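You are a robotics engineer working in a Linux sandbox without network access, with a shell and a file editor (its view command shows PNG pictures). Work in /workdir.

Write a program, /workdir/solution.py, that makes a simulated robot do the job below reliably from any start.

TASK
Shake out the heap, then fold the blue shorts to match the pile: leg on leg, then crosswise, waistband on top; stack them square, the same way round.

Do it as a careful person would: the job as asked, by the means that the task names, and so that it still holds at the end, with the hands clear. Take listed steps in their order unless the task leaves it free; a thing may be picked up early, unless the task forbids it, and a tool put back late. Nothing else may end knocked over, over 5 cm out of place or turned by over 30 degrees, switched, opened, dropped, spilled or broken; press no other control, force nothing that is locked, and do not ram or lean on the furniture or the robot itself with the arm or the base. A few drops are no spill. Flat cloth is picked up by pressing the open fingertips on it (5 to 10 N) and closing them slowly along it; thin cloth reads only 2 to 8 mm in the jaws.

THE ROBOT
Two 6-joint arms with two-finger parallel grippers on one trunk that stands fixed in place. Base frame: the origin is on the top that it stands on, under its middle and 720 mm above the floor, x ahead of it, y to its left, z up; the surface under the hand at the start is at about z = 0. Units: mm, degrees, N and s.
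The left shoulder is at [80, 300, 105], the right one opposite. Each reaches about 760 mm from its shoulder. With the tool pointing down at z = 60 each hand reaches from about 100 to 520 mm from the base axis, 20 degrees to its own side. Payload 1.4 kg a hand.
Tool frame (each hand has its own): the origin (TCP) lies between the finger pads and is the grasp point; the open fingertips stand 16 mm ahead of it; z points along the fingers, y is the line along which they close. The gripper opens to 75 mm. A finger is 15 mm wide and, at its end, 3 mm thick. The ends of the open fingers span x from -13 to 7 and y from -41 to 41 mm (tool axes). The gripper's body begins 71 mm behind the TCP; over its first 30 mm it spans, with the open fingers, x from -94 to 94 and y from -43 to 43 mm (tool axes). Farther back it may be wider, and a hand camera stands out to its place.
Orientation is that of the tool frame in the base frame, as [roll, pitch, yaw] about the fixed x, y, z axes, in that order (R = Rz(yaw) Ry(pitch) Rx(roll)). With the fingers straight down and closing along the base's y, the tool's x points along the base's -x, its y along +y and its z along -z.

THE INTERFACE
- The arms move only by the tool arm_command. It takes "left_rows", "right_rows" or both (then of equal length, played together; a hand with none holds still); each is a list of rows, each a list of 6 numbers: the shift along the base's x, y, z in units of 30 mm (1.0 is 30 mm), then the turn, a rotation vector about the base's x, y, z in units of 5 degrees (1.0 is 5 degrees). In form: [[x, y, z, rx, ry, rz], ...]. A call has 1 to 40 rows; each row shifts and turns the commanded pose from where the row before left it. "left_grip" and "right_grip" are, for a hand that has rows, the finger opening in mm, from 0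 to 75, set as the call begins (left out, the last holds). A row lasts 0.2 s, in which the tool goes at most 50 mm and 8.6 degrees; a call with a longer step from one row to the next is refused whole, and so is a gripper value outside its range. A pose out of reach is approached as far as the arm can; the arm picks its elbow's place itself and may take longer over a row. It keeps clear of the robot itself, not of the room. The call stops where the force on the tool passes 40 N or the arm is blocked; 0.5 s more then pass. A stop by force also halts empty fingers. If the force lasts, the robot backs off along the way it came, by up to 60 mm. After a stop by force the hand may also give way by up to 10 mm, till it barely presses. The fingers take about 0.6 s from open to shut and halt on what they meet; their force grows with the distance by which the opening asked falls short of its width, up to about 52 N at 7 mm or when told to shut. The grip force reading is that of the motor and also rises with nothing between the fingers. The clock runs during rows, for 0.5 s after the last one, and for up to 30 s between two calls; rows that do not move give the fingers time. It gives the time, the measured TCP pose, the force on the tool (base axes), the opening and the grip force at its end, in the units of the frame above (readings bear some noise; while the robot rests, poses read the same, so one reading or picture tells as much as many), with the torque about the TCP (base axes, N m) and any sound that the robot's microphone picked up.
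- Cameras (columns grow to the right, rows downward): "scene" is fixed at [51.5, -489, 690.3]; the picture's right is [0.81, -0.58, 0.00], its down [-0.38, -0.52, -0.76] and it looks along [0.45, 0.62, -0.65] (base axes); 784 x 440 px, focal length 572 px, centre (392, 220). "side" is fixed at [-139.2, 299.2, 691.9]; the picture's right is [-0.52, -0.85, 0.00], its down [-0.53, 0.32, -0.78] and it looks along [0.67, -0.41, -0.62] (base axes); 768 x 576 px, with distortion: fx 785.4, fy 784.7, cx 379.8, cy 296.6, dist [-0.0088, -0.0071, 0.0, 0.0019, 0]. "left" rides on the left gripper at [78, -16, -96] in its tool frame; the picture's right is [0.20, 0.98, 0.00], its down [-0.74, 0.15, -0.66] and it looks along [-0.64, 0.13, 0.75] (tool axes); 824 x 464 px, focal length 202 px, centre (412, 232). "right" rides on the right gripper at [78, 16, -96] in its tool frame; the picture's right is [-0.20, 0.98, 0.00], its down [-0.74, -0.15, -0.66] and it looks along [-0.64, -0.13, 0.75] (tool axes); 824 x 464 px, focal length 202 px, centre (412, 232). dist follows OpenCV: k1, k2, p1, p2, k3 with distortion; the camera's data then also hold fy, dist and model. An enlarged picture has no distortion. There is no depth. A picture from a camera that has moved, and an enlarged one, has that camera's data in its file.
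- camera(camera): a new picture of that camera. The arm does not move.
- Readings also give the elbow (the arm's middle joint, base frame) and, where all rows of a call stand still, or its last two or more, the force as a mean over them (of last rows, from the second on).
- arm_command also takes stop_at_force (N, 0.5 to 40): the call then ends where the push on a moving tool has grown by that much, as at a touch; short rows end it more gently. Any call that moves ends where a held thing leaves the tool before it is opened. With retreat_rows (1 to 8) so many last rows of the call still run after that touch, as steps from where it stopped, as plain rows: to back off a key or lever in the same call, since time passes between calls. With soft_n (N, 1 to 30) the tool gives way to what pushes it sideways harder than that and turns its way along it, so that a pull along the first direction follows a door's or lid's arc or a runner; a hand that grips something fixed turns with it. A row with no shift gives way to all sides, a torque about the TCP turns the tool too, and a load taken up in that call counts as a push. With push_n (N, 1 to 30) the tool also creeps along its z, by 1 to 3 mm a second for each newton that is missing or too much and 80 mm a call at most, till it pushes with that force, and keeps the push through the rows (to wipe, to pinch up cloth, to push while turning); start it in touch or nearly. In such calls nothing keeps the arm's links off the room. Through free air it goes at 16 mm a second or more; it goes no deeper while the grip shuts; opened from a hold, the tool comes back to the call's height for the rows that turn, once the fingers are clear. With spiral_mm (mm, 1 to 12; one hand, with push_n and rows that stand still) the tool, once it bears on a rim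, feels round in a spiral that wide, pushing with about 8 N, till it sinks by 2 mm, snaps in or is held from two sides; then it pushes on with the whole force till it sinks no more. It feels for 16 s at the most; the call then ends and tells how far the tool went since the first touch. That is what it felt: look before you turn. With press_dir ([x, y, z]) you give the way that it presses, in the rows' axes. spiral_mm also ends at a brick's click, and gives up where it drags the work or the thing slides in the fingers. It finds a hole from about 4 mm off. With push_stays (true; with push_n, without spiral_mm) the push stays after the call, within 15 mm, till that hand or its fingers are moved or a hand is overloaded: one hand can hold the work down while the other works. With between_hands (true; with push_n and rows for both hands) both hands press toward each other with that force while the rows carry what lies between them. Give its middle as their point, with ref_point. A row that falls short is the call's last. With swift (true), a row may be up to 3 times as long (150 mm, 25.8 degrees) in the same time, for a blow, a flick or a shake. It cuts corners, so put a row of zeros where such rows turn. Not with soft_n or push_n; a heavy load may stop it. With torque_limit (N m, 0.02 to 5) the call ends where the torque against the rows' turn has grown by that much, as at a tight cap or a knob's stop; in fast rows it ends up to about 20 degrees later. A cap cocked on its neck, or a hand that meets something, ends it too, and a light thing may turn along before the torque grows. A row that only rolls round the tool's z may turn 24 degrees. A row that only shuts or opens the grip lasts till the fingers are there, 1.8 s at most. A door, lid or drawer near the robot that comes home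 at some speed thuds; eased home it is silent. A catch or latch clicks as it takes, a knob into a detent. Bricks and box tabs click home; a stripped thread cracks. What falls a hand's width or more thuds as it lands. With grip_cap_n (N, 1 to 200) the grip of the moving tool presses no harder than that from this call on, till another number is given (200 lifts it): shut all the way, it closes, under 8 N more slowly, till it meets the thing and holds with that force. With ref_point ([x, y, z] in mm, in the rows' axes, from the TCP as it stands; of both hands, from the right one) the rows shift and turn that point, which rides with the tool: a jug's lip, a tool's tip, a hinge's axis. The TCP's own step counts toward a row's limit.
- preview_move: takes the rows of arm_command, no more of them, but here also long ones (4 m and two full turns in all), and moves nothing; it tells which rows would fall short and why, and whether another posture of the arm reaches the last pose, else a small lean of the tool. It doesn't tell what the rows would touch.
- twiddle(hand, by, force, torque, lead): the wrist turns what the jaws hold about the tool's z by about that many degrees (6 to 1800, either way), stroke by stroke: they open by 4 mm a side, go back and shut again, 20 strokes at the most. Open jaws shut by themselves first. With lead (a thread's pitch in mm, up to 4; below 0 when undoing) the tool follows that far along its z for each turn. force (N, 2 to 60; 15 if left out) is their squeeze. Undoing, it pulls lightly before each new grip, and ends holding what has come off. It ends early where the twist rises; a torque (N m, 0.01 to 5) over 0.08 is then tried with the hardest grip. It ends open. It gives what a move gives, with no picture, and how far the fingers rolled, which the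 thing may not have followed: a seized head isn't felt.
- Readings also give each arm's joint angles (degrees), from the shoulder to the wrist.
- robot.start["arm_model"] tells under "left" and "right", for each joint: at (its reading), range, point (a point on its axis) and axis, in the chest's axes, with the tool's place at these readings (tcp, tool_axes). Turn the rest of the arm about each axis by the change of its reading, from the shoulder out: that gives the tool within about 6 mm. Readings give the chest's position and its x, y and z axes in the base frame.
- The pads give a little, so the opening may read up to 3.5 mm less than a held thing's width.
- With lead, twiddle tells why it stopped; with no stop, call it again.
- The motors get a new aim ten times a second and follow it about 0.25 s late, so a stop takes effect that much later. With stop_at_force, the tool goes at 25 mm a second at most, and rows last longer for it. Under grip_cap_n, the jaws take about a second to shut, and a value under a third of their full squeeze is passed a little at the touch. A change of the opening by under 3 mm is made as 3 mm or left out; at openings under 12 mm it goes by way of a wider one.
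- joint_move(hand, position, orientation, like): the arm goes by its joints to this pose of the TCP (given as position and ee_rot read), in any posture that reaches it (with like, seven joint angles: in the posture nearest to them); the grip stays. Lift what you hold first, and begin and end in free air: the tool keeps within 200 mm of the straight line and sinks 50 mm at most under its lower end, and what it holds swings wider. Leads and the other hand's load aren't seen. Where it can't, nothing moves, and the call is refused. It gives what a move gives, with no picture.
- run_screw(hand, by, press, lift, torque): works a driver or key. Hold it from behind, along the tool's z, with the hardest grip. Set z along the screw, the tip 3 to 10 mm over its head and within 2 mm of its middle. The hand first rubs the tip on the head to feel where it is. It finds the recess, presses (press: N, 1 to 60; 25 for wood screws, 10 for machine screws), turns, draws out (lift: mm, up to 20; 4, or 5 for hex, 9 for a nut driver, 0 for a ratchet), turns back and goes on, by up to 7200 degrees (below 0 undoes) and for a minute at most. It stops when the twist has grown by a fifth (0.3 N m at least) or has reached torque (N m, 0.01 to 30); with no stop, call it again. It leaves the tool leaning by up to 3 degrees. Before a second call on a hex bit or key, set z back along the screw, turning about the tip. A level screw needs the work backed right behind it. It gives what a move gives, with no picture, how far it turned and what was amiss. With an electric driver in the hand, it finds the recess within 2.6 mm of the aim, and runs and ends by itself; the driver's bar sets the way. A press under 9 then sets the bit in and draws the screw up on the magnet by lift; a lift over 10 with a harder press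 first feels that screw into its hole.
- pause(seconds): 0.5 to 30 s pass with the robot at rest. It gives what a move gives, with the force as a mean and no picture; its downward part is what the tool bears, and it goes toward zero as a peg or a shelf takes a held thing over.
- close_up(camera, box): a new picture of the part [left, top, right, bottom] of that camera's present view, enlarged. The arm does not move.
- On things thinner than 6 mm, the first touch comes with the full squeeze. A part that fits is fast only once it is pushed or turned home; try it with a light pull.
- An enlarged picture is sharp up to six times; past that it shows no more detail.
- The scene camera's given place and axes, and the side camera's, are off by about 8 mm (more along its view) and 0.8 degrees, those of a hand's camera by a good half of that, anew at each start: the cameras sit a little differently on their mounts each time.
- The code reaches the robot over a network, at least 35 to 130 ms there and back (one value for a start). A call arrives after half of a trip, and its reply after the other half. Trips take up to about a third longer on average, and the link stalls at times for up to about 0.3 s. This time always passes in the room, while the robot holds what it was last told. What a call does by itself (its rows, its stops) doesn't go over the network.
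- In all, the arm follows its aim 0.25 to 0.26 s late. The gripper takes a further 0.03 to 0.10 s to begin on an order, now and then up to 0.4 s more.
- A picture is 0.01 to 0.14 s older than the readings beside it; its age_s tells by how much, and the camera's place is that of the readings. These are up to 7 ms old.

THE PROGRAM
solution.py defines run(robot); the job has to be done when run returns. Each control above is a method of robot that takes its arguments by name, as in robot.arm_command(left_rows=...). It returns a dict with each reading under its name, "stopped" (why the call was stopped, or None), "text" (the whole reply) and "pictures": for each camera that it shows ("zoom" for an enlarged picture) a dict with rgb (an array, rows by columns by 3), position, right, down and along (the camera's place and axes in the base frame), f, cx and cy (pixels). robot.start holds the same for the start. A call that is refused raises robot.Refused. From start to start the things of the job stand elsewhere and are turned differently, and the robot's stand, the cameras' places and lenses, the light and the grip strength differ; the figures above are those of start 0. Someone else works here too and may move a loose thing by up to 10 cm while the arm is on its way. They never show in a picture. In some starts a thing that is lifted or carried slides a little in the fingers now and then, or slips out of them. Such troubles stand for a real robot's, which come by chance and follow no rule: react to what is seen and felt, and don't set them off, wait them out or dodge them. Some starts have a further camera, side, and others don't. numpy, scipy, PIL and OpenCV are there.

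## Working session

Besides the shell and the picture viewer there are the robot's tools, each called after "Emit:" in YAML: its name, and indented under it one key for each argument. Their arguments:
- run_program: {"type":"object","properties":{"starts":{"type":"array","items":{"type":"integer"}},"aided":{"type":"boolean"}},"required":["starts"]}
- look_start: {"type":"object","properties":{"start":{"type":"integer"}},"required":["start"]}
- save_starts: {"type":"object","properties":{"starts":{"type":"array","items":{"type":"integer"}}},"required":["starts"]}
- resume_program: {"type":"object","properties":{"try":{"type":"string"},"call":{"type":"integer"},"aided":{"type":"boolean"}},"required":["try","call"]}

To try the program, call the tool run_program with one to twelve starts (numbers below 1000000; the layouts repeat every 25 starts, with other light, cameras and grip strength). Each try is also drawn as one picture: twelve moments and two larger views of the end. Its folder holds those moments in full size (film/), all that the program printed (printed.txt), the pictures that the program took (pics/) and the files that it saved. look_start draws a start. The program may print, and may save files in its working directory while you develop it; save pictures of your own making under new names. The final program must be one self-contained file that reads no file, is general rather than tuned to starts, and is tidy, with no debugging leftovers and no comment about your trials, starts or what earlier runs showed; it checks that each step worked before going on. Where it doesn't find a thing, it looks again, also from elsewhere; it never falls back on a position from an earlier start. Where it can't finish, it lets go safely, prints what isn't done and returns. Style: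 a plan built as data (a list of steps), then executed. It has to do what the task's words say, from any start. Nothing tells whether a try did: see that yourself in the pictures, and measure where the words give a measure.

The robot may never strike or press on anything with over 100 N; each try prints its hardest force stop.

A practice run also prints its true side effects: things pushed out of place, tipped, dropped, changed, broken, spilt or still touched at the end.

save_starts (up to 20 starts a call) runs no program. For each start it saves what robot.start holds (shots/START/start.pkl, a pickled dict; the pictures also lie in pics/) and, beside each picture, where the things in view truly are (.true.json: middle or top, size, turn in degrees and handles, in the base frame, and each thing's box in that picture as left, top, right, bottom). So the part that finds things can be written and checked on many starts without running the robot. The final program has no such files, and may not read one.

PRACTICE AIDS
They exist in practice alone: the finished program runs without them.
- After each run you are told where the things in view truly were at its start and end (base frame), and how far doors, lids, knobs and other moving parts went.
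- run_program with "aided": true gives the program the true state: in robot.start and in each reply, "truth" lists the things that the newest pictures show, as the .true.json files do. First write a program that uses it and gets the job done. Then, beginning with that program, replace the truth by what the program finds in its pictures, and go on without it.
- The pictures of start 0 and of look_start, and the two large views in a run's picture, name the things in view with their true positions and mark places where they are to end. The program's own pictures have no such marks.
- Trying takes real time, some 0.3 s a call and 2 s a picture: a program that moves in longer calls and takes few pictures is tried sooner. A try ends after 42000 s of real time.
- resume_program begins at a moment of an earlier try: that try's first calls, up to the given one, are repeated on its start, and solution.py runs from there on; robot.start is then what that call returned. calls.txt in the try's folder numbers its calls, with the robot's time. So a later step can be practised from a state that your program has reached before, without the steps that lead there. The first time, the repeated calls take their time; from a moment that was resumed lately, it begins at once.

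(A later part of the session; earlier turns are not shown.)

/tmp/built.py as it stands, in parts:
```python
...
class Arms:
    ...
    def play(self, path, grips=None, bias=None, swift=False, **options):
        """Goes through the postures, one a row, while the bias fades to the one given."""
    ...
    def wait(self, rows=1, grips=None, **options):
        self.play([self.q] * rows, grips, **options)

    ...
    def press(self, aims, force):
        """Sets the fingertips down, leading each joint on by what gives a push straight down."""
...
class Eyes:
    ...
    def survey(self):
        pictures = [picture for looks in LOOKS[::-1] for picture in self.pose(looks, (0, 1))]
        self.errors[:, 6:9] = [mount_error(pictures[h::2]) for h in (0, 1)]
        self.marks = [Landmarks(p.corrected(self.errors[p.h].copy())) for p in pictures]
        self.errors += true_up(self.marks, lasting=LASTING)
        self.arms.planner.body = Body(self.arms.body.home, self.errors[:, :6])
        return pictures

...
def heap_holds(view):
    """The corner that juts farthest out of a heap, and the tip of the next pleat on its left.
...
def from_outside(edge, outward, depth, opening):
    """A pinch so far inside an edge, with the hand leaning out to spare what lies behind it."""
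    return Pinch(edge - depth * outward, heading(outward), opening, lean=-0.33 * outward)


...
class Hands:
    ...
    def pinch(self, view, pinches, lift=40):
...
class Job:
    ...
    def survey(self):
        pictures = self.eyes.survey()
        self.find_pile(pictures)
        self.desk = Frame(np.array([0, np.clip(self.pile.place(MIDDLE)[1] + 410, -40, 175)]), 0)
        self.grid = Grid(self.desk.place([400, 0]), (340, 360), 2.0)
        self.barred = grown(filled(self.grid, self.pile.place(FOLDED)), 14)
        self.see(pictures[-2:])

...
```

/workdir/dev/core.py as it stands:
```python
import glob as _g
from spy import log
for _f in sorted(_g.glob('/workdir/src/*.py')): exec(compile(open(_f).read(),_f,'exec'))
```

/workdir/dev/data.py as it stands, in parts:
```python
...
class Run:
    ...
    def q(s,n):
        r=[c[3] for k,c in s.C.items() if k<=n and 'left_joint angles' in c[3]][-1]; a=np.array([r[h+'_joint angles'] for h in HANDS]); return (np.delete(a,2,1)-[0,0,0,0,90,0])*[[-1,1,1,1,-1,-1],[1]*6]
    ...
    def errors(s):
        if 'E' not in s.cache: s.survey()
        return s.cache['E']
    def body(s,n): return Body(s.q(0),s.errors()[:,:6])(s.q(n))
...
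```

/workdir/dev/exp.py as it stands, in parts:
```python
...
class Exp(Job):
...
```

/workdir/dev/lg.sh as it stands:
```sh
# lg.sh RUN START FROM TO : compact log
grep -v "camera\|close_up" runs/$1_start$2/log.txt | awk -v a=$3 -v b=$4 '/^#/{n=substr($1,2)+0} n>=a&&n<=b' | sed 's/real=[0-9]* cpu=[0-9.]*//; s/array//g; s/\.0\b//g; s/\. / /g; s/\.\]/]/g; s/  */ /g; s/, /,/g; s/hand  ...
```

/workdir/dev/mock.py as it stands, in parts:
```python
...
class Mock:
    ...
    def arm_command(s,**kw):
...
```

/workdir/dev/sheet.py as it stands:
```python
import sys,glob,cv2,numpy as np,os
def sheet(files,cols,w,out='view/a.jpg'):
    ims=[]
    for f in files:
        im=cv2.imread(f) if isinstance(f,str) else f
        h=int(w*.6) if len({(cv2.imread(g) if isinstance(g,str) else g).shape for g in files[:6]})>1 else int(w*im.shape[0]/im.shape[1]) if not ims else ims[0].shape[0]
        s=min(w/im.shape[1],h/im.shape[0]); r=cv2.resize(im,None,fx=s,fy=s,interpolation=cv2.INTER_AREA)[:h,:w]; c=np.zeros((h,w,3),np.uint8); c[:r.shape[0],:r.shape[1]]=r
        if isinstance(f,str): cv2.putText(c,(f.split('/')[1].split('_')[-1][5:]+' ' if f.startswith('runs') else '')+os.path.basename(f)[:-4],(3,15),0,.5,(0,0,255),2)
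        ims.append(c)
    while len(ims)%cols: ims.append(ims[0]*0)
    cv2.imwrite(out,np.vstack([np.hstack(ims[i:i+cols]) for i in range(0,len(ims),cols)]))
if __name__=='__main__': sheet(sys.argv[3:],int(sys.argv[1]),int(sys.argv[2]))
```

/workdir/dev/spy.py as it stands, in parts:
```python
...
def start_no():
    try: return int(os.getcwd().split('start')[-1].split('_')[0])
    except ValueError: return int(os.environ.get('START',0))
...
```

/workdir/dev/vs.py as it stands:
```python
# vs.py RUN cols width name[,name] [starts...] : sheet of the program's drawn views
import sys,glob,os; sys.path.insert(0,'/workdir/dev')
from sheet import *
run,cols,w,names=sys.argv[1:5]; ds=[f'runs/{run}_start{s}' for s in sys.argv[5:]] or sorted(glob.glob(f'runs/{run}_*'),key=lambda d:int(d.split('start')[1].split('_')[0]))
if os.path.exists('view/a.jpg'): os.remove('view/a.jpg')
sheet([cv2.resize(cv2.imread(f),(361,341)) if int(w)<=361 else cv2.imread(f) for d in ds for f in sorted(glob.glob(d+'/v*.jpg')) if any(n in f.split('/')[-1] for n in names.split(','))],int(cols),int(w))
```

```bash
cd /workdir; cp -r src old/src_037; cat dev/spy.py | head -60; cat > solution.py <<'EOF'
import sys; sys.path.insert(0,'/workdir/dev')
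from exp import *
def run(robot):
    j=Exp(robot); j.survey(); H=j.hands; A=j.arms; r=j.r
    corner,(pleat,forth)=heap_holds(j.view)
    Z=[[0]*6]; k=start_no()
    def rd(tag,x): A.reading=x; print(tag,x['left_grip_width'],round(x['left_gripper_force']),round(x['time_s'],1),end=' | '); return x['left_gripper_force']>45
    V={'same':lambda:r.arm_command(left_rows=Z,left_grip=0),
       'solo200':lambda:r.arm_command(left_rows=Z,left_grip=0,grip_cap_n=200),
       'cap100':lambda:r.arm_command(left_rows=Z,left_grip=0,grip_cap_n=100),
       'cap50':lambda:r.arm_command(left_rows=Z,left_grip=0,grip_cap_n=50),
       'move200':lambda:r.arm_command(left_rows=[[0,0,.03,0,0,0],[0,0,-.03,0,0,0],[0]*6],left_grip=0,grip_cap_n=200),
       'g0.5':lambda:r.arm_command(left_rows=Z*3,left_grip=0.5,grip_cap_n=200),
       'g6,0':lambda:(rd('g6',r.arm_command(left_rows=Z,left_grip=6,grip_cap_n=200)),r.arm_command(left_rows=Z,left_grip=0))[1]}
    names=list(V); rng=np.random.default_rng(k)
    class Done(Exception): pass
    def shut(pinches,aims):
        for rep in range(5):
            A.play([A.q],{0:0},grip_cap_n=25); rd('cap25',A.reading)
            A.wait(1,{0:0},grip_cap_n=200)
            if not rd('cap200',A.reading):
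                for n in list(rng.permutation(names[:5]))+list(rng.permutation(names[5:])):
                    if rd(n,V[n]()): break
            print()
            A.wait(1,{0:[45,55,60,70,50][rep]}); A.press(aims,1)
        raise Done
    H.shut=shut
    try: H.pinch(j.view,{0:from_outside(pleat,forth,12,38)},lift=9)
    except Done: pass
EOF
```

```text
import time,pickle,os,numpy as np,builtins
np.set_printoptions(suppress=True,precision=1,linewidth=200)
def log(*a):
    with open('log.txt','a') as f: builtins.print(*a,file=f)
def start_no():
    try: return int(os.getcwd().split('start')[-1].split('_')[0])
    except ValueError: return int(os.environ.get('START',0))
class Spy:
    """logs every call; keeps the newest truth"""
    def __init__(s,robot):
        s.r=robot; s.start=robot.start; s.Refused=robot.Refused; s.n=0; s.t0=time.time(); s.truth={}; s.keep(robot.start); s.c0=time.process_time(); s.rec=open('calls.pkl','wb'); s.dump('start',{},robot.start)
    def dump(s,name,kw,r): pickle.dump((s.n,name,kw,{k:v for k,v in r.items() if k!='pictures'}),s.rec); s.rec.flush()
    def keep(s,r):
        for t in r.get('truth') or []:
            if not(t['name']=='folded shorts' and t['centre'][2]<25): s.truth[t['name']]=t
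    def __getattr__(s,name):
        def call(**kw):
            cpu=time.process_time()-s.c0
            r=getattr(s.r,name)(**kw); s.n+=1; s.keep(r); s.dump(name,kw,r)
            head=f"#{s.n} t={r.get('time_s')} real={time.time()-s.t0:.0f} cpu={cpu:.2f}"
            if name in('camera','close_up'):
                log(head,name,*kw.values(),*[(np.array(t['own_corners']+[t['neck']]).astype(int).tolist(),t['lies_open'],t['top_z']) for t in r.get('truth') or [] if t['name']=='blue shorts' and 'neck' in t])
            else:
                extra=[l for l in r['text'].split('\n') if l and not l.startswith(('time_s','left_','right_','chest','left joints','right joints'))]
                log(head,len(kw.get('left_rows',[])),{k:v for k,v in kw.items() if 'rows' not in k} or '',*[f"{h[0].upper()}{np.array(r[h+'_position']).round()} F{np.array(r[h+'_wrist_force']).round()} w{r[h+'_grip_width']}/{r[h+'_gripper_force']:.0f}" for h in('left','right')],'n%s'%np.int32(s.truth.get('blue shorts',{}).get('neck',[])),'STOP '+str(r['stopped']) if r['stopped'] else '',*extra)
            s.c0=time.process_time()
            return r
        return call
```

Emit:
run_program:
  starts: [373,371,364,365]
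  aided: true

```text
start 373: the program ran to its end; ended at 54 s after 39 calls; force stops 0; side effects: guest short pants is still touched; picture: runs/038_start373/film.png
truly, at the start (base frame, mm): blue shorts middle [423.0, 211.0, 34.0], its own corners (two of the hem, then the upper outer ends) [[469.0, 217.0, 1.0], [414.0, 335.0, 1.0], [318.0, 297.0, 5.0], [347.0, 150.0, 2.0]], the middle of its top edge [377.0, 274.0, 1.0], 18% lying open; folded shorts middle [439.0, -284.0, 34.0], turned 90.0 degrees; folded shorts middle [459.0, -283.0, 18.0], turned 87.0 degrees; clothes board middle [443.0, -288.0, 5.0], turned 89.0 degrees; clay pot middle [450.0, -680.0, 43.0], turned 90.0 degrees; table gas stove middle [80.0, -620.0, 50.0], turned -90.0 degrees
truly, at the end (base frame, mm): blue shorts middle [428.0, 214.0, 33.0], its own corners (two of the hem, then the upper outer ends) [[470.0, 217.0, 1.0], [416.0, 347.0, 1.0], [323.0, 297.0, 4.0], [347.0, 150.0, 2.0]], the middle of its top edge [385.0, 281.0, 2.0], 18% lying open; folded shorts middle [439.0, -284.0, 34.0], turned 90.0 degrees; folded shorts middle [459.0, -283.0, 18.0], turned 87.0 degrees; clothes board middle [443.0, -288.0, 5.0], turned 89.0 degrees; table gas stove middle [80.0, -620.0, 50.0], turned -90.0 degrees; clay pot middle [450.0, -680.0, 43.0], turned 90.0 degrees; table gas stove cartridge cover middle [72.0, -740.0, 92.0], turned to -0.0 degrees (shut 0.0, open 110.0)
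truly, parts that move: table gas stove cartridge cover turns from 0 (shut) to 110 (open) degrees: -0 at the start, -0 to -0 on the way, -0 at the end
cap25 5.9 24 22.8 | cap200 4.7 58 23.6 | 
cap25 5.1 51 28.3 | cap200 5.1 52 29.1 | 
cap25 5.9 30 34.9 | cap200 5.1 58 36.2 | 
cap25 5.9 28 42.0 | cap200 5.1 58 43.2 | 
cap25 6.2 25 50.3 | cap200 5.3 57 51.6 |

start 371: the program ran to its end; ended at 56 s after 39 calls; force stops 0; side effects: guest short pants is still touched; picture: runs/038_start371/film.png
truly, at the start (base frame, mm): blue shorts middle [369.0, 210.0, 34.0], its own corners (two of the hem, then the upper outer ends) [[415.0, 201.0, 1.0], [402.0, 331.0, 1.0], [298.0, 327.0, 5.0], [276.0, 178.0, 2.0]], the middle of its top edge [346.0, 285.0, 1.0], 18% lying open; folded shorts middle [300.0, -274.0, 34.0], turned 91.0 degrees; folded shorts middle [319.0, -271.0, 18.0], turned 89.0 degrees; clothes board middle [304.0, -278.0, 5.0], turned 90.0 degrees
truly, at the end (base frame, mm): blue shorts middle [373.0, 212.0, 32.0], its own corners (two of the hem, then the upper outer ends) [[415.0, 201.0, 1.0], [404.0, 345.0, 1.0], [301.0, 330.0, 5.0], [276.0, 179.0, 2.0]], the middle of its top edge [356.0, 291.0, 2.0], 18% lying open; folded shorts middle [300.0, -274.0, 34.0], turned 91.0 degrees; folded shorts middle [319.0, -271.0, 18.0], turned 89.0 degrees; clothes board middle [304.0, -278.0, 5.0], turned 90.0 degrees; clay pot middle [300.0, -730.0, 43.0], turned 90.0 degrees
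cap25 5.4 27 22.9 | cap200 4.9 53 24.2 | 
cap25 5.4 28 30.0 | cap200 4.9 53 30.8 | 
cap25 5.4 28 37.0 | cap200 4.9 53 37.8 | 
cap25 4.9 50 44.1 | cap200 4.9 53 45.4 | 
cap25 5.4 28 52.6 | cap200 4.9 53 53.9 |

start 364: the program ran to its end; ended at 58 s after 40 calls; force stops 0; side effects: guest short pants is still touched; picture: runs/038_start364/film.png
truly, at the start (base frame, mm): blue shorts middle [396.0, 134.0, 34.0], its own corners (two of the hem, then the upper outer ends) [[442.0, 141.0, 1.0], [385.0, 258.0, 1.0], [289.0, 218.0, 5.0], [320.0, 72.0, 2.0]], the middle of its top edge [348.0, 196.0, 1.0], 18% lying open; folded shorts middle [346.0, -314.0, 34.0], turned 92.0 degrees; folded shorts middle [365.0, -311.0, 18.0], turned 89.0 degrees; clothes board middle [350.0, -318.0, 5.0], turned 90.0 degrees
truly, at the end (base frame, mm): blue shorts middle [401.0, 138.0, 33.0], its own corners (two of the hem, then the upper outer ends) [[442.0, 141.0, 1.0], [390.0, 272.0, 1.0], [297.0, 223.0, 4.0], [320.0, 72.0, 2.0]], the middle of its top edge [358.0, 205.0, 2.0], 18% lying open; folded shorts middle [346.0, -314.0, 34.0], turned 92.0 degrees; folded shorts middle [365.0, -311.0, 18.0], turned 89.0 degrees; clothes board middle [350.0, -318.0, 5.0], turned 90.0 degrees; clay pot middle [350.0, -780.0, 43.0], turned 90.0 degrees
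cap25 6.8 20 23.1 | cap200 6.8 21 23.9 | cap50 5.4 48 25.3 | 
cap25 6.0 27 31.2 | cap200 5.2 60 32.6 | 
cap25 6.0 25 38.9 | cap200 5.0 60 40.2 | 
cap25 5.8 26 46.8 | cap200 5.0 60 47.6 | 
cap25 5.0 50 54.4 | cap200 5.0 60 55.7 |

start 365: the program ran to its end; ended at 56 s after 43 calls; force stops 0; side effects: guest short pants is still touched; picture: runs/038_start365/film.png
truly, at the start (base frame, mm): blue shorts middle [388.0, 185.0, 34.0], its own corners (two of the hem, then the upper outer ends) [[435.0, 182.0, 1.0], [406.0, 309.0, 1.0], [304.0, 292.0, 5.0], [300.0, 142.0, 2.0]], the middle of its top edge [357.0, 257.0, 1.0], 18% lying open; folded shorts middle [334.0, -343.0, 34.0], turned 92.0 degrees; folded shorts middle [354.0, -340.0, 18.0], turned 89.0 degrees; clothes board middle [339.0, -347.0, 5.0], turned 90.0 degrees
truly, at the end (base frame, mm): blue shorts middle [394.0, 187.0, 33.0], its own corners (two of the hem, then the upper outer ends) [[435.0, 182.0, 1.0], [412.0, 321.0, 1.0], [311.0, 292.0, 4.0], [300.0, 143.0, 2.0]], the middle of its top edge [368.0, 263.0, 2.0], 18% lying open; folded shorts middle [334.0, -343.0, 34.0], turned 92.0 degrees; folded shorts middle [354.0, -340.0, 18.0], turned 89.0 degrees; clothes board middle [339.0, -347.0, 5.0], turned 90.0 degrees; clay pot middle [350.0, -780.0, 43.0], turned 90.0 degrees
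cap25 5.7 24 22.3 | cap200 4.8 56 23.6 | 
cap25 5.0 52 28.4 | cap200 5.0 52 29.2 | 
cap25 6.0 23 34.7 | cap200 6.0 23 35.4 | cap100 6.0 22 36.2 | move200 6.0 23 37.4 | same 6.0 23 38.1 | cap50 5.2 52 39.4 | 
cap25 5.7 24 45.8 | cap200 5.2 56 47.1 | 
cap25 5.1 51 53.4 | cap200 5.1 51 54.1 |
```

```bash
cd /workdir; grep -n "STOP" runs/037_start362/log.txt | cut -c1-100; n=$(grep "STOP" runs/037_start362/log.txt | head -1 | sed 's/#\([0-9]*\).*/\1/'); sh dev/lg.sh 037 362 $((n-4)) $((n+14)) 250; python3 dev/vs.py 037 5 361 heap,first,pair,MI,half 338 362
```

```text
87:#74 t=131.9 real=973 cpu=0.07 6  L[211.  64.  24.] F[0. 1. 3.] w59.5/0 R[437.  89.  33.] F[-2. -2
#71 t=128.3 4 L[210 66 48] F[-0 -0 0] w59.5/0 R[436 84 34] F[2 3 -0] w75/0 n[176 82 2] 
#72 t=129.3 1 L[210 65 40] F[-0 0 1] w59.5/0 R[442 91 51] F[2 4 -1] w75/0 n[176 82 2] 
#73 t=130.1 1 L[210 64 40] F[-0 -0 0] w59.5/0 R[441 91 53] F[1 3 1] w75/0 n[176 82 2] 
#74 t=131.9 6 L[211 64 24] F[0 1 3] w59.5/0 R[437 89 33] F[-2 -2 2] w75/0 n[180 76 3] STOP stopped in row 6 (right hand): the force on the tool passed its limit at 52 N (the readings are from after the stop); the commanded pose is now the measured on
TROUBLE fold leg on leg the arms were stopped (stopped in row 6 (right hand): the force on the tool passed its limit at 52 N (the readings are from after the stop); the commanded pose is now the measured one)
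#75 t=137.1 22 {'left_grip': 75,'right_grip': 75} L[254 182 485] F[0 -1 -1] w74.5/0 R[422 -300 398] F[1 -0 2] w75/0 n[180 75 2] stops so far: 1,the hardest at 52 N
#76 t=137.9 1 L[253 182 484] F[-1 -1 -2] w74.5/0 R[420 -300 398] F[1 0 1] w75/0 n[180 75 2] stops so far: 1,the hardest at 52 N
pinch 6.1 [[-70,-6,141,22,-34,-55],[52,51,57,61,8,-112]] {0: (([226.,64.,0]),0,-10),1: (([452.,70.,0]),-180,167)}
#81 t=144.9 22 {'left_grip': 60,'right_grip': 75} L[210 63 73] F[0 -1 0] w59.5/0 R[436 83 87] F[-0 -1 0] w75/0 n[180 75 2] stops so far: 1,the hardest at 52 N
#84 t=146.7 4 L[212 62 46] F[-0 0 0] w59.5/0 R[439 84 36] F[2 2 1] w75/0 n[180 75 2] stops so far: 1,the hardest at 52 N
#85 t=147.7 1 L[216 59 42] F[-1 -1 1] w59.5/0 R[439 84 46] F[2 4 0] w75/0 n[180 75 2] stops so far: 1,the hardest at 52 N
#86 t=148.7 1 L[214 60 40] F[-0 -0 0] w59.5/0 R[439 84 46] F[0 -1 -1] w75/0 n[180 75 2] stops so far: 1,the hardest at 52 N
#87 t=150.6 6 L[214 57 22] F[-3 4 17] w59.3/0 R[435 87 32] F[0 2 8] w75/0 n[185 67 3] stops so far: 1,the hardest at 52 N
#88 t=154.9 1 {'grip_cap_n': 25,'left_grip': 0,'right_grip': 0} L[218 52 22] F[-2 2 14] w5.9/27 R[441 89 36] F[0 -0 8] w5.1/26 n[195 60 24] stops so far: 1,the hardest at 52 N
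```

View /workdir/view/a.jpg

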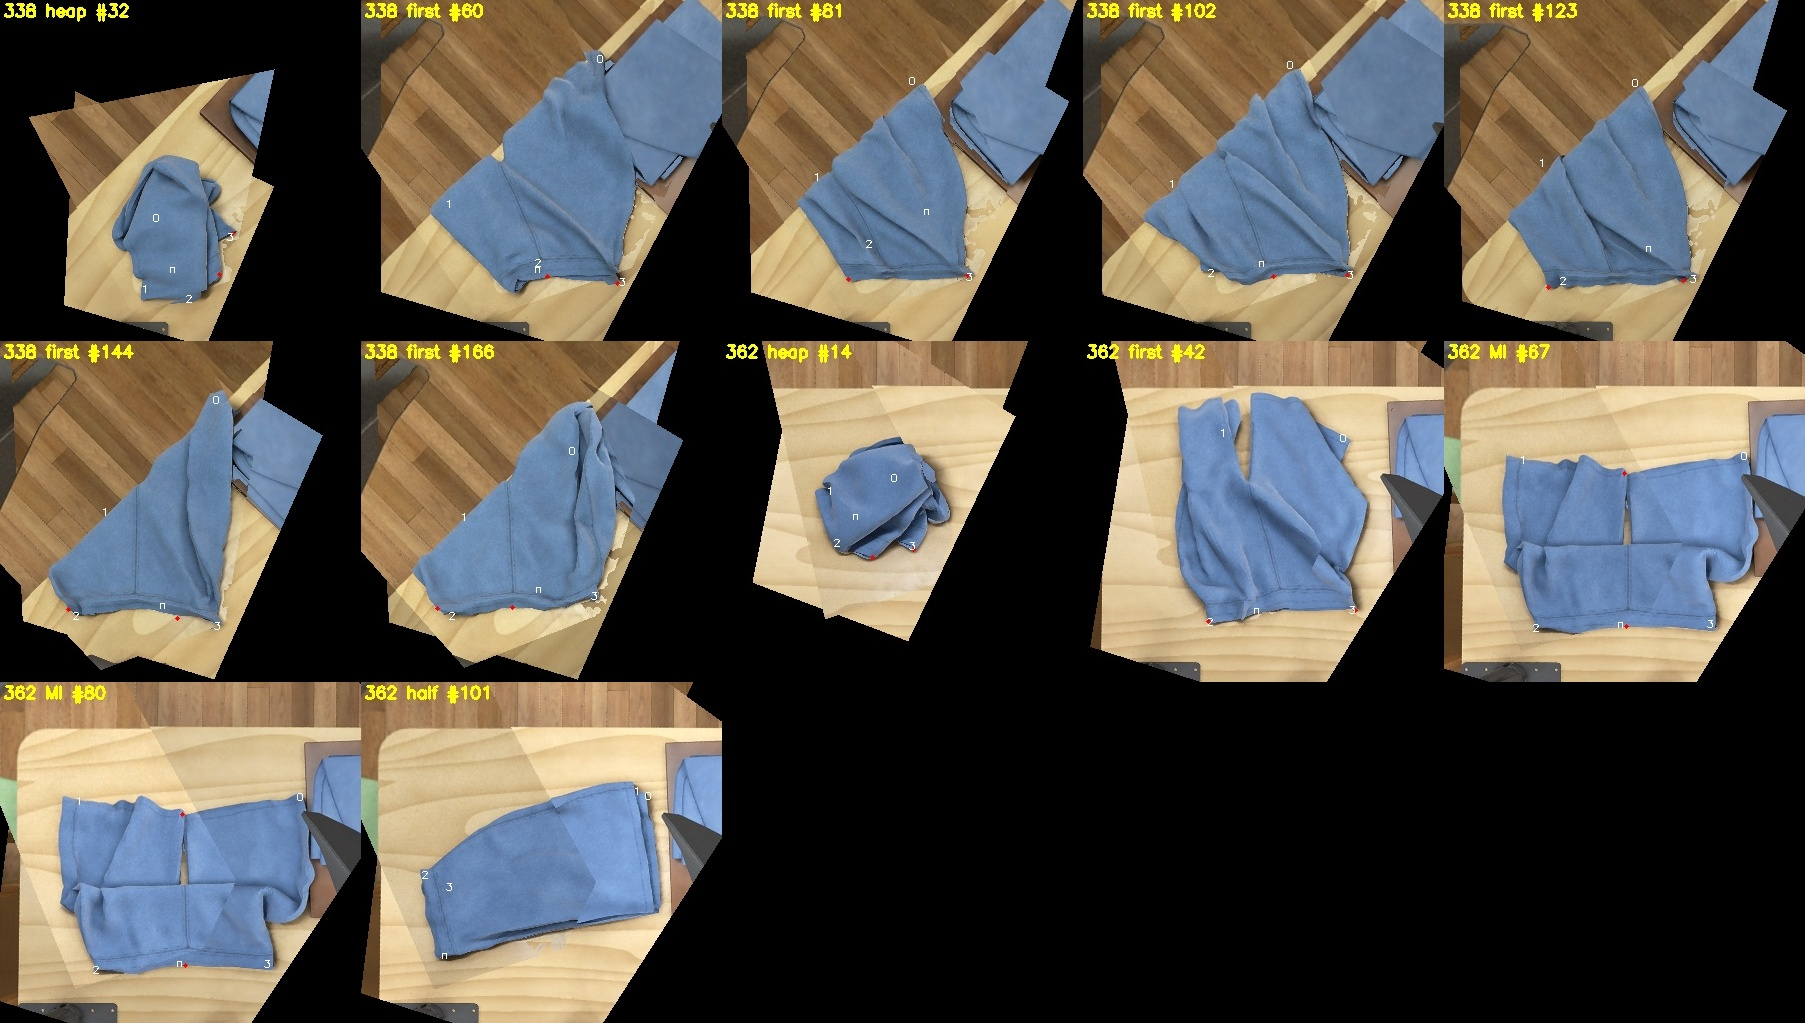

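```bash
cd /workdir; sed -n 1,174p src/b_arms.py
```

```text
# ---------------------------------------------------------------------------- the arms' geometry

BASES = np.array([[60.0, 300.0, 105.0], [60.0, -300.0, 105.0]])
JOINT_LOW = np.array([-145.0, -84.0, 30.0, -20.0, -55.0, -115.0])
JOINT_HIGH = np.array([145.0, 114.0, 170.0, 85.0, 55.0, 115.0])
JOINT_SPRING = np.radians([80.0, 80.0, 80.0, 10.0, 10.0, 10.0]) * 1000  # N mm a degree
FINGERTIP = 16.0
PARKED = np.array([[30, -10, 80, 80, 0, 0], [-30, -10, 80, 80, 0, 0]], float)
# Balls that wrap an arm: twelve along its links, then those of the hand in tool axes.
HAND_BALLS = np.array([[[-40, 30, -75], [-40, -30, -75], [-25, 30, -35], [-25, -30, -35],
                        [0, 30, 5], [0, -30, 5], [25, -8 * side, -90], [78, -16 * side, -96],
                        [-75, 0, -90]] for side in (1, -1)], float)
BALL_RADII = np.array([45, 45, 35, 35, 58, 60, 48, 35, 40, 35, 54, 35,
                       35, 35, 20, 20, 10, 10, 12, 22, 20], float)
OFF_THE_TABLE = [4, 8, 9, 12, 13, 19, 20]


def skeleton(q):
    """Fingertip places, tool axes and ball centres for joint angles of shape (..., 2, 6)."""
    axes = spin(2, q[..., 0])
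    shoulder = BASES + 20 * axes[..., 0]
    elbow = shoulder + 264 * (axes @ spin(1, q[..., 1]))[..., 2]
    wrist = elbow + 252.25 * (axes @ spin(1, q[..., 1] + q[..., 2] - 13.76))[..., 2]
    axes = axes @ spin(1, q[..., 1:4].sum(-1))
    knuckle = wrist + 74 * axes[..., 2]
    motor = knuckle - 50 * axes[..., 0]
    axes = axes @ spin(0, q[..., 4]) @ spin(2, q[..., 5])
    tcp = knuckle + 166.2 * axes[..., 2] + 43.95 * axes[..., 0]
    links = [0 * tcp + BASES - 70 * UP]
    links += [shoulder + (elbow - shoulder) * t for t in (0, 1 / 3, 2 / 3)]
    links += [elbow + (wrist - elbow) * t for t in (0, 0.25, 0.5, 0.75, 1)]
    links += [knuckle, motor, knuckle + 50 * axes[..., 2]]
    hand = tcp[..., None, :] + HAND_BALLS @ np.swapaxes(axes, -1, -2)
    return tcp + FINGERTIP * axes[..., 2], axes, np.concatenate([np.stack(links, -2), hand], -2)


class Body:
    """The arms as they truly stand, their joints being off from the readings by these errors.

    The readings are zeroed so that they nearly give the hands' true places in the home posture.
    """

    def __init__(self, home, errors=0.0):
        self.home, self.errors = home, errors
        self.shift = 0.85 * (skeleton(home)[0] - skeleton(home + errors)[0])

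    def __call__(self, q):
        tips, axes, balls = skeleton(q + self.errors)
        return tips + self.shift, axes, balls + self.shift[..., None, :]


def facing(axes):
    """The way a hand faces, away from its camera, once it is swung to point straight down."""
    return np.degrees(np.arctan2(-axes[..., 1, 0] - axes[..., 0, 1],
                                 axes[..., 1, 1] - axes[..., 0, 0]))


@dataclass
class Aim:
    """A place for the fingertips, and how the hand should stand there as far as it can."""
    point: np.ndarray
    yaw: float             # the way it faces; the jaws close across that
    level: float = 0.0     # 1 where the jaws may slant no more than the lean asks
    lean: tuple = (0, 0)   # the level part of the way that the fingers point


class Planner:
    """Finds joint angles for both arms that keep clear of the robot, the table and the pile."""

    def __init__(self, body):
        self.body = body
        # Middle, radius and height of what stands on the table; at first the arms' own plates.
        self.bumps = [(base[:2], 110, 25) for base in BASES]

    def misfit(self, q, aims, near):
        """What is wrong with postures (n, 2, 6): the faults, and what is only less good."""
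        tips, axes, balls = self.body(q)
        # The robot guards itself by the readings, so the arms are kept clear by those too.
        both = np.array([balls, skeleton(q)[2]])
        apart = norm(both[:, :, 0, 3:, None] - both[:, :, 1, None, 3:]).min(0)
        apart -= BALL_RADII[3:, None] + BALL_RADII[3:]
        own = norm(both[..., 9:, None, :] - both[..., None, :4, :]).min(0)
        own -= BALL_RADII[9:, None] + BALL_RADII[:4]
        pole = norm(both[..., :2]).min(0) - BALL_RADII
        out = ((balls[:, :, 9] - BASES)[..., :2] * along(q[..., 0])).sum(-1)
        body = balls[:, :, OFF_THE_TABLE]
        height = body[..., 2] - BALL_RADII[OFF_THE_TABLE]
        for middle, radius, top in self.bumps:
            height = height - top * np.clip((radius + 60 - norm(body[..., :2] - middle)) / 60, 0, 1)
        angles = np.array([q, q + self.body.errors])
        hinges = [3 * (JOINT_LOW - angles.min(0)), 3 * (angles.max(0) - JOINT_HIGH),
                  0.3 * (38 - apart.min(1)), 0.3 * (38 - apart.min(2)), 0.3 * (38 - own.min(3)),
                  0.3 * (90 - pole), 38 - out, 0.05 * (75 - out), 0.5 * (16 - height)]
        faults = [np.maximum(h, 0).reshape(len(q), -1) for h in hinges]
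        wishes = []
        for h in (0, 1):
            aim = aims.get(h)
            wishes.append((q[:, h] - near[h]) * (0.01 if aim else 0.1))
            if aim:
                slant = axes[:, h, None, :, 1] @ at(aim.lean, -1)
                faults += [tips[:, h] - aim.point, 40 * aim.level * slant]
                wishes += [2.5 * (axes[:, h, :, 2] - unit(at(aim.lean, -1))), q[:, h, 4:5] / 50,
                           (1.2 + 4 * aim.level) * (along(facing(axes[:, h])) - along(aim.yaw))]
        return np.hstack(faults), np.hstack(wishes)

    def solve(self, q, aims, near=None, rounds=8):
        """The best posture for the aims, from q on; a hand with no aim stays at near."""
        near = q if near is None else near
        probes = np.vstack([np.zeros(12), 0.02 * np.eye(12)]).reshape(13, 2, 6)
        for _ in range(rounds):
            r = np.hstack(self.misfit(q + probes, aims, near))
            slope = (r[1:] - r[0]) / 0.02
            steps = [np.linalg.solve(slope @ slope.T + d * np.eye(12), -slope @ r[0])
                     for d in (0.001, 0.005, 0.03, 0.3, 5.0)]
            trials = q + np.reshape(steps, (-1, 2, 6))
            mend = np.linalg.solve(slope @ slope.T + 0.3 * np.eye(12), slope)
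            mends = np.hstack(self.misfit(trials, aims, near)) @ mend.T
            trials = np.concatenate([trials, trials - mends.reshape(-1, 2, 6), [q]])
            costs = (np.hstack(self.misfit(trials, aims, near)) ** 2).sum(1)
            q = trials[costs.argmin()]
            if costs[-1] - costs.min() < 0.003:
                break
        return q

    def cost(self, q, aims):
        faults, wishes = self.misfit(q[None], aims, q)
        return (faults ** 2).sum(), (wishes ** 2).sum()

    def afresh(self, q, aims, tilt=0.0):
        """Like solve, but from where each aimed hand would stand alone, tilted outward so far."""
        guess = q.copy()
        for h, aim in aims.items():
            out, alone = aim.point[:2] - BASES[h, :2], PARKED.copy()
            far = np.clip(norm(out), 200, 600)
            roll = np.clip(wrap(heading(out) - aim.yaw), -110, 110)
            alone[h] = [heading(out), far / 6 - 25, 130 - far / 7, 70, 0, roll]
            lean = np.add(aim.lean, np.tan(np.radians(tilt)) * unit(out))
            guess[h] = self.solve(alone, {h: replace(aim, lean=lean)})[h]
        return self.solve(guess, aims, rounds=25)


# ---------------------------------------------------------------------------- moving the arms

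ADRIFT = 1.7  # a free hand at rest with more lag than this has a command other than reckoned
SHORTFALL = re.compile(r"(left|right) hand .*?row (\d+).*?short by ([\d.]+) mm and ([\d.]+) deg")


def eased(length, step):
    """Fractions of a way, one for each row, that start and end gently."""
    count = int(np.ceil(1.3 * length / step)) + 1
    t = np.arange(1, count + 1) / count
    return 0.4 * t + 0.6 * t * t * (3 - 2 * t)


class Arms:
    """Plays joint paths as rows, and makes up for the give in the joints."""

    def __init__(self, robot):
        self.robot, self.reading = robot, robot.start
        self.q = self.measured()      # where the arms are meant to be
        self.bias = np.zeros((2, 6))  # what is added to that in the commands
        self.sent = self.measured()   # where the commands stand
        self.planner = Planner(Body(self.q))

    @property
    def body(self):
        return self.planner.body

    def measured(self):
        angles = np.array([self.reading[name + "_joint angles"] for name in HANDS])
        angles = np.delete(angles, 2, axis=1) - [0, 0, 0, 0, 90, 0]
        return angles * [[-1, 1, 1, 1, -1, -1], [1, 1, 1, 1, 1, 1]]

    def tips(self):
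```

```bash
cd /workdir; grep -h "^pinch" runs/037_start362/log.txt | cut -c1-120; cat > /tmp/a.py <<'EOF'
import sys; sys.path.insert(0,'/workdir/dev')
from data import *
R=Run('037',362); print(R.errors()[:,:6].round(1))
for n in (68,71,72,73,74,81,84,85,86,87,88):
    t,a,b=R.body(n); c=R.C[n]; print(n,R.q(n)[1].round(1),t[1].round(),a[1][:,2].round(2),np.array(c[2]['right_rows']).sum(0).round(2), np.round(np.array(c[2]['right_rows'])[:,2]*30,1), (b[1,:,2]-BALL_RADII)[OFF_THE_TABLE].round())
print(R.C[74][3]['text'][:400])
EOF
python3 /tmp/a.py; grep -l STOP runs/03[4-7]_*/log.txt | while read f; do echo $f $(grep -h STOP $f | sed 's/.*STOP//' | cut -c1-110); done
```

```text
pinch 0.0 [[-34.0, 8.0, 120.0, 36.0, -4.0, -11.0], [-30.0, -10.0, 80.0, 79.0, 0.0, 0.0]] {0: (array([319., 129.,   0.]),
pinch 0.3 [[-4.0, 9.0, 125.0, 41.0, 33.0, -3.0], [56.0, 31.0, 89.0, 38.0, 13.0, 47.0]] {1: (array([342.,  56.,   0.]), 1
pinch 0.3 [[-51.0, -12.0, 140.0, 48.0, 2.0, 40.0], [59.0, -3.0, 131.0, 38.0, -5.0, -28.0]] {0: (array([190., 175.,   0.]
pinch 5.7 [[-70.0, -7.0, 141.0, 24.0, -33.0, -55.0], [52.0, 52.0, 56.0, 61.0, 8.0, -112.0]] {0: (array([222.,  69.,   0.
pinch 6.1 [[-70.0, -6.0, 141.0, 22.0, -34.0, -55.0], [52.0, 51.0, 57.0, 61.0, 8.0, -112.0]] {0: (array([226.,  64.,   0.
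pinch 13.4 [[-30.0, 46.0, 65.0, 58.0, -7.0, -30.0], [70.0, 18.0, 111.0, 26.0, 35.0, 65.0]] {0: (array([469.,  64.,   0.]
pinch 0.0 [[30.0, -10.0, 80.0, 80.0, 0.0, 0.0], [15.0, 18.0, 96.0, 59.0, -0.0, -74.0]] {1: (array([ 426., -250.,   47.])
pinch 0.0 [[30.0, -10.0, 80.0, 80.0, 0.0, 0.0], [16.0, 19.0, 95.0, 59.0, -0.0, -73.0]] {1: (array([ 426., -242.,   47.])
pinch 0.0 [[30.0, -10.0, 80.0, 80.0, 0.0, 0.0], [18.0, 19.0, 95.0, 59.0, -0.0, -71.0]] {1: (array([ 425., -232.,   47.])
[[ 0.3 -0.  -0.   1.2  1.1  1.6]
 [ 0.   0.2  0.1  6.5  0.8 -2.8]]
68 [  52.    51.8   41.    76.8    5.8 -110.9] [446.  68.  61.] [ 0.1 -0.  -1. ] [  0.8  12.8 -10.9 -24.7 -16.1  43.9] [ -7.9 -16.9 -20.8 -24.  -26.3 -27.3 -27.1 -25.8 -23.6 -20.9 -17.9 -15.4   1.3   0.7   0.6   0.6   0.5  -8.9 -22.7 -18.7 -15.  -11.2] [205. 270. 201. 111. 112. 160. 136.]
71 [  51.1   57.1   42.1   74.6    3.8 -111.6] [447.  66.   9.] [ 0.1 -0.1 -1. ] [ 0.1  0.  -1.   0.1  0.7 -0.1] [-6.1 -9.4 -9.4 -5.5] [185. 222. 153.  64.  61. 105.  90.]
72 [  51.2   55.5   42.1   72.8    3.9 -112. ] [453.  75.  24.] [ 0.1 -0.  -1. ] [ 0.1  0.2  0.6  0.4 -0.5  0.1] [17.4] [192. 235. 166.  76.  76. 121. 103.]
73 [  51.2   54.4   43.9   71.7    4.  -112.4] [453.  75.  26.] [ 0.1 -0.  -1. ] [-0.  -0.1  0.  -0.1 -0.   0. ] [0.6] [196. 236. 167.  77.  78. 122. 104.]
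74 [  50.8   54.8   46.8   70.1    2.  -112.6] [447.  72.   7.] [ 0.1 -0.  -1. ] [-0.5 -0.2 -2.  -0.6  0.6  0.2] [ -9.6 -11.4 -12.1 -11.1  -9.1  -5.5] [194. 220. 151.  60.  61. 101.  89.]
81 [  51.8   51.7   41.5   76.3    6.  -110.9] [448.  67.  60.] [ 0.1 -0.  -1. ] [  0.8  12.7 -10.9 -24.8 -16.   44. ] [ -8.1 -17.1 -21.1 -24.3 -26.5 -27.6 -27.3 -25.9 -23.2 -20.6 -17.8 -13.5   0.7   0.6   0.6   0.6   0.5  -9.2 -22.5 -18.6 -14.9 -11.2] [206. 269. 200. 110. 110. 159. 135.]
84 [  50.8   58.    40.    75.7    3.5 -111.4] [449.  67.  11.] [ 0.1 -0.1 -1. ] [ 0.1  0.  -1.   0.2  0.8 -0.1] [-6.1 -9.5 -9.4 -5.4] [182. 224. 155.  65.  63. 106.  92.]
85 [  50.8   54.2   45.2   72.1    3.6 -112.1] [450.  67.  20.] [ 0.1 -0.  -1. ] [ 0.1  0.1  0.5  0.4 -0.5  0.1] [15.4] [196. 232. 163.  73.  73. 116. 100.]
86 [  50.8   53.7   46.3   71.2    3.7 -112.1] [450.  67.  20.] [ 0.1 -0.  -1. ] [ 0.1  0.1  0.2  0.1 -0.2  0. ] [5.2] [198. 231. 163.  72.  72. 116.  99.]
87 [  51.6   51.    54.9   63.7    4.7 -112.3] [447.  70.   6.] [ 0.1 -0.  -1. ] [-0.5 -0.2 -2.  -0.6  0.6  0.2] [ -9.6 -11.5 -12.1 -11.   -9.1  -5.6] [208. 215. 147.  56.  57. 103.  82.]
88 [  51.7   50.6   55.6   61.9    6.2 -112.4] [453.  72.   8.] [ 0.1 -0.  -1. ] [0. 0. 0. 0. 0. 0.] [0.] [210. 216. 147.  56.  58. 108.  82.]
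time_s: 131.9
left_position: [210.6, 63.5, 24.3]
left_ee_rot: [-177.0, 39.4, 173.3]
left_wrist_force: [0.1, 0.9, 2.9]
left_moment: [-0.07, 0.03, -0.01]
left_grip_width: 59.5
left_gripper_force: 0.0
left_joint angles: [69.8, -8.4, 0.0, 140.0, 25.1, 122.8, 55.1]
left_elbow: [54.0, 318.0, 366.2]
right_position: [436.8, 88.7, 32.9]
right_ee_rot: [-173.0, -5.0, -17.0]
right_wrist_force: [-1.9, -1.5, 2.
runs/034_start287/log.txt stopped in row 1 (right hand): the arm was blocked; the commanded pose is now the measured one stops so far:
runs/037_start362/log.txt stopped in row 6 (right hand): the force on the tool passed its limit at 52 N (the readings are from after th
```

```bash
cd /workdir; cat dev/ed.py; head -c 1500 runs/037_start364/calls.txt; ls runs/037_start364 runs/037_start364/film | head -70 | tr '\n' ' '; ls runs/037_start364/pics | tail -5; cat dev/build.py
```

```text
def sub(f,a,b):
    s=open(f).read(); assert s.count(a)==1,(f,a,s.count(a)); open(f,'w').write(s.replace(a,b))
def between(f,a,b,new):
    s=open(f).read(); i=s.index(a); j=s.index(b,i) if b else len(s); open(f,'w').write(s[:i]+new+s[j:])
1 3.8 s arm_command
2 4.6 s arm_command
3 4.7 s camera
4 4.8 s camera
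5 7.3 s arm_command
6 8.1 s arm_command
7 8.2 s camera
8 8.3 s camera
9 10.1 s arm_command
10 10.9 s arm_command
11 11.1 s camera
12 11.2 s camera
13 14.0 s close_up
14 14.2 s close_up
15 17.0 s arm_command
16 17.1 s camera
17 18.4 s arm_command
18 19.2 s arm_command
19 20.9 s arm_command
20 23.8 s arm_command
21 24.6 s arm_command
22 25.6 s arm_command
23 27.2 s arm_command
24 30.2 s arm_command
25 31.9 s arm_command
26 32.9 s arm_command
27 33.7 s arm_command
28 35.4 s arm_command
29 39.3 s arm_command
30 40.7 s arm_command
31 42.1 s arm_command
32 46.9 s arm_command
33 50.1 s arm_command
34 56.8 s arm_command
35 58.2 s arm_command
36 59.5 s arm_command
37 60.9 s arm_command
38 63.8 s arm_command
39 64.6 s arm_command
40 64.7 s camera
41 64.8 s camera
42 65.8 s close_up
43 65.9 s close_up
44 70.8 s arm_command
45 70.9 s camera
46 71.0 s camera
47 72.3 s arm_command
48 73.1 s arm_command
49 74.7 s arm_command
50 77.4 s arm_command
51 78.2 s arm_command
52 80.0 s arm_command
53 83.7 s arm_command
54 84.9 s arm_command
55 88.0 s arm_command
56 94.7 s arm_command
57 94.8 s camera
58 99.0 s arm_command
59 101.5 s arm_command
60 109.8 s arm_command
61 111.0 s arm_command
62 113.1 s arm_command
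63 117.0 s arm_command
64 117.8 s arm_command
65 117.9 s camera
66 118.0 s camera
67 119.0 s close_up
68 119.1 s close_up
69 122.6 s arm_command
70 122.8 s camera
71 124.1 s arm_command
72 124.9 s arm_command
73 126.5 s aruns/037_start364: calls.pkl calls.txt film film.png log.txt pics printed.txt solution.py v00_heap.jpg v00_heap.pkl v01_first.jpg v01_first.pkl v02_pair.jpg v02_pair.pkl v03_MI.jpg v03_MI.pkl v04_half.jpg v04_half.pkl v05_end.jpg v05_end.pkl v06_end.jpg v06_end.pkl v07_end.jpg v07_end.pkl v08_end.jpg v08_end.pkl  runs/037_start364/film: 00_0s.png 01_19s.png 02_41s.png 03_64s.png 04_84s.png 05_102s.png 06_132s.png 07_155s.png 08_184s.png 09_214s.png 10_267s.png 11_303s.png 220_right.png
223_right.json
223_right.png
224_zoom.json
224_zoom.png
import glob,re,sys
src=''.join(open(f).read().rstrip('\n')+'\n\n\n' for f in sorted(glob.glob('/workdir/src/*.py')))
out=[l for l in src.rstrip('\n').split('\n') if not(re.match(r'\s*log\(',l) or l.rstrip().endswith('# log'))]
for i,l in enumerate(out):
    if len(l)>100: print('long',i+1,len(l),l.strip()[:50])
s='\n'.join(out)+'\n'; compile(s,'solution.py','exec'); open(sys.argv[1] if len(sys.argv)>1 else '/workdir/solution.py','w').write(s); print(len(out),'lines')
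```

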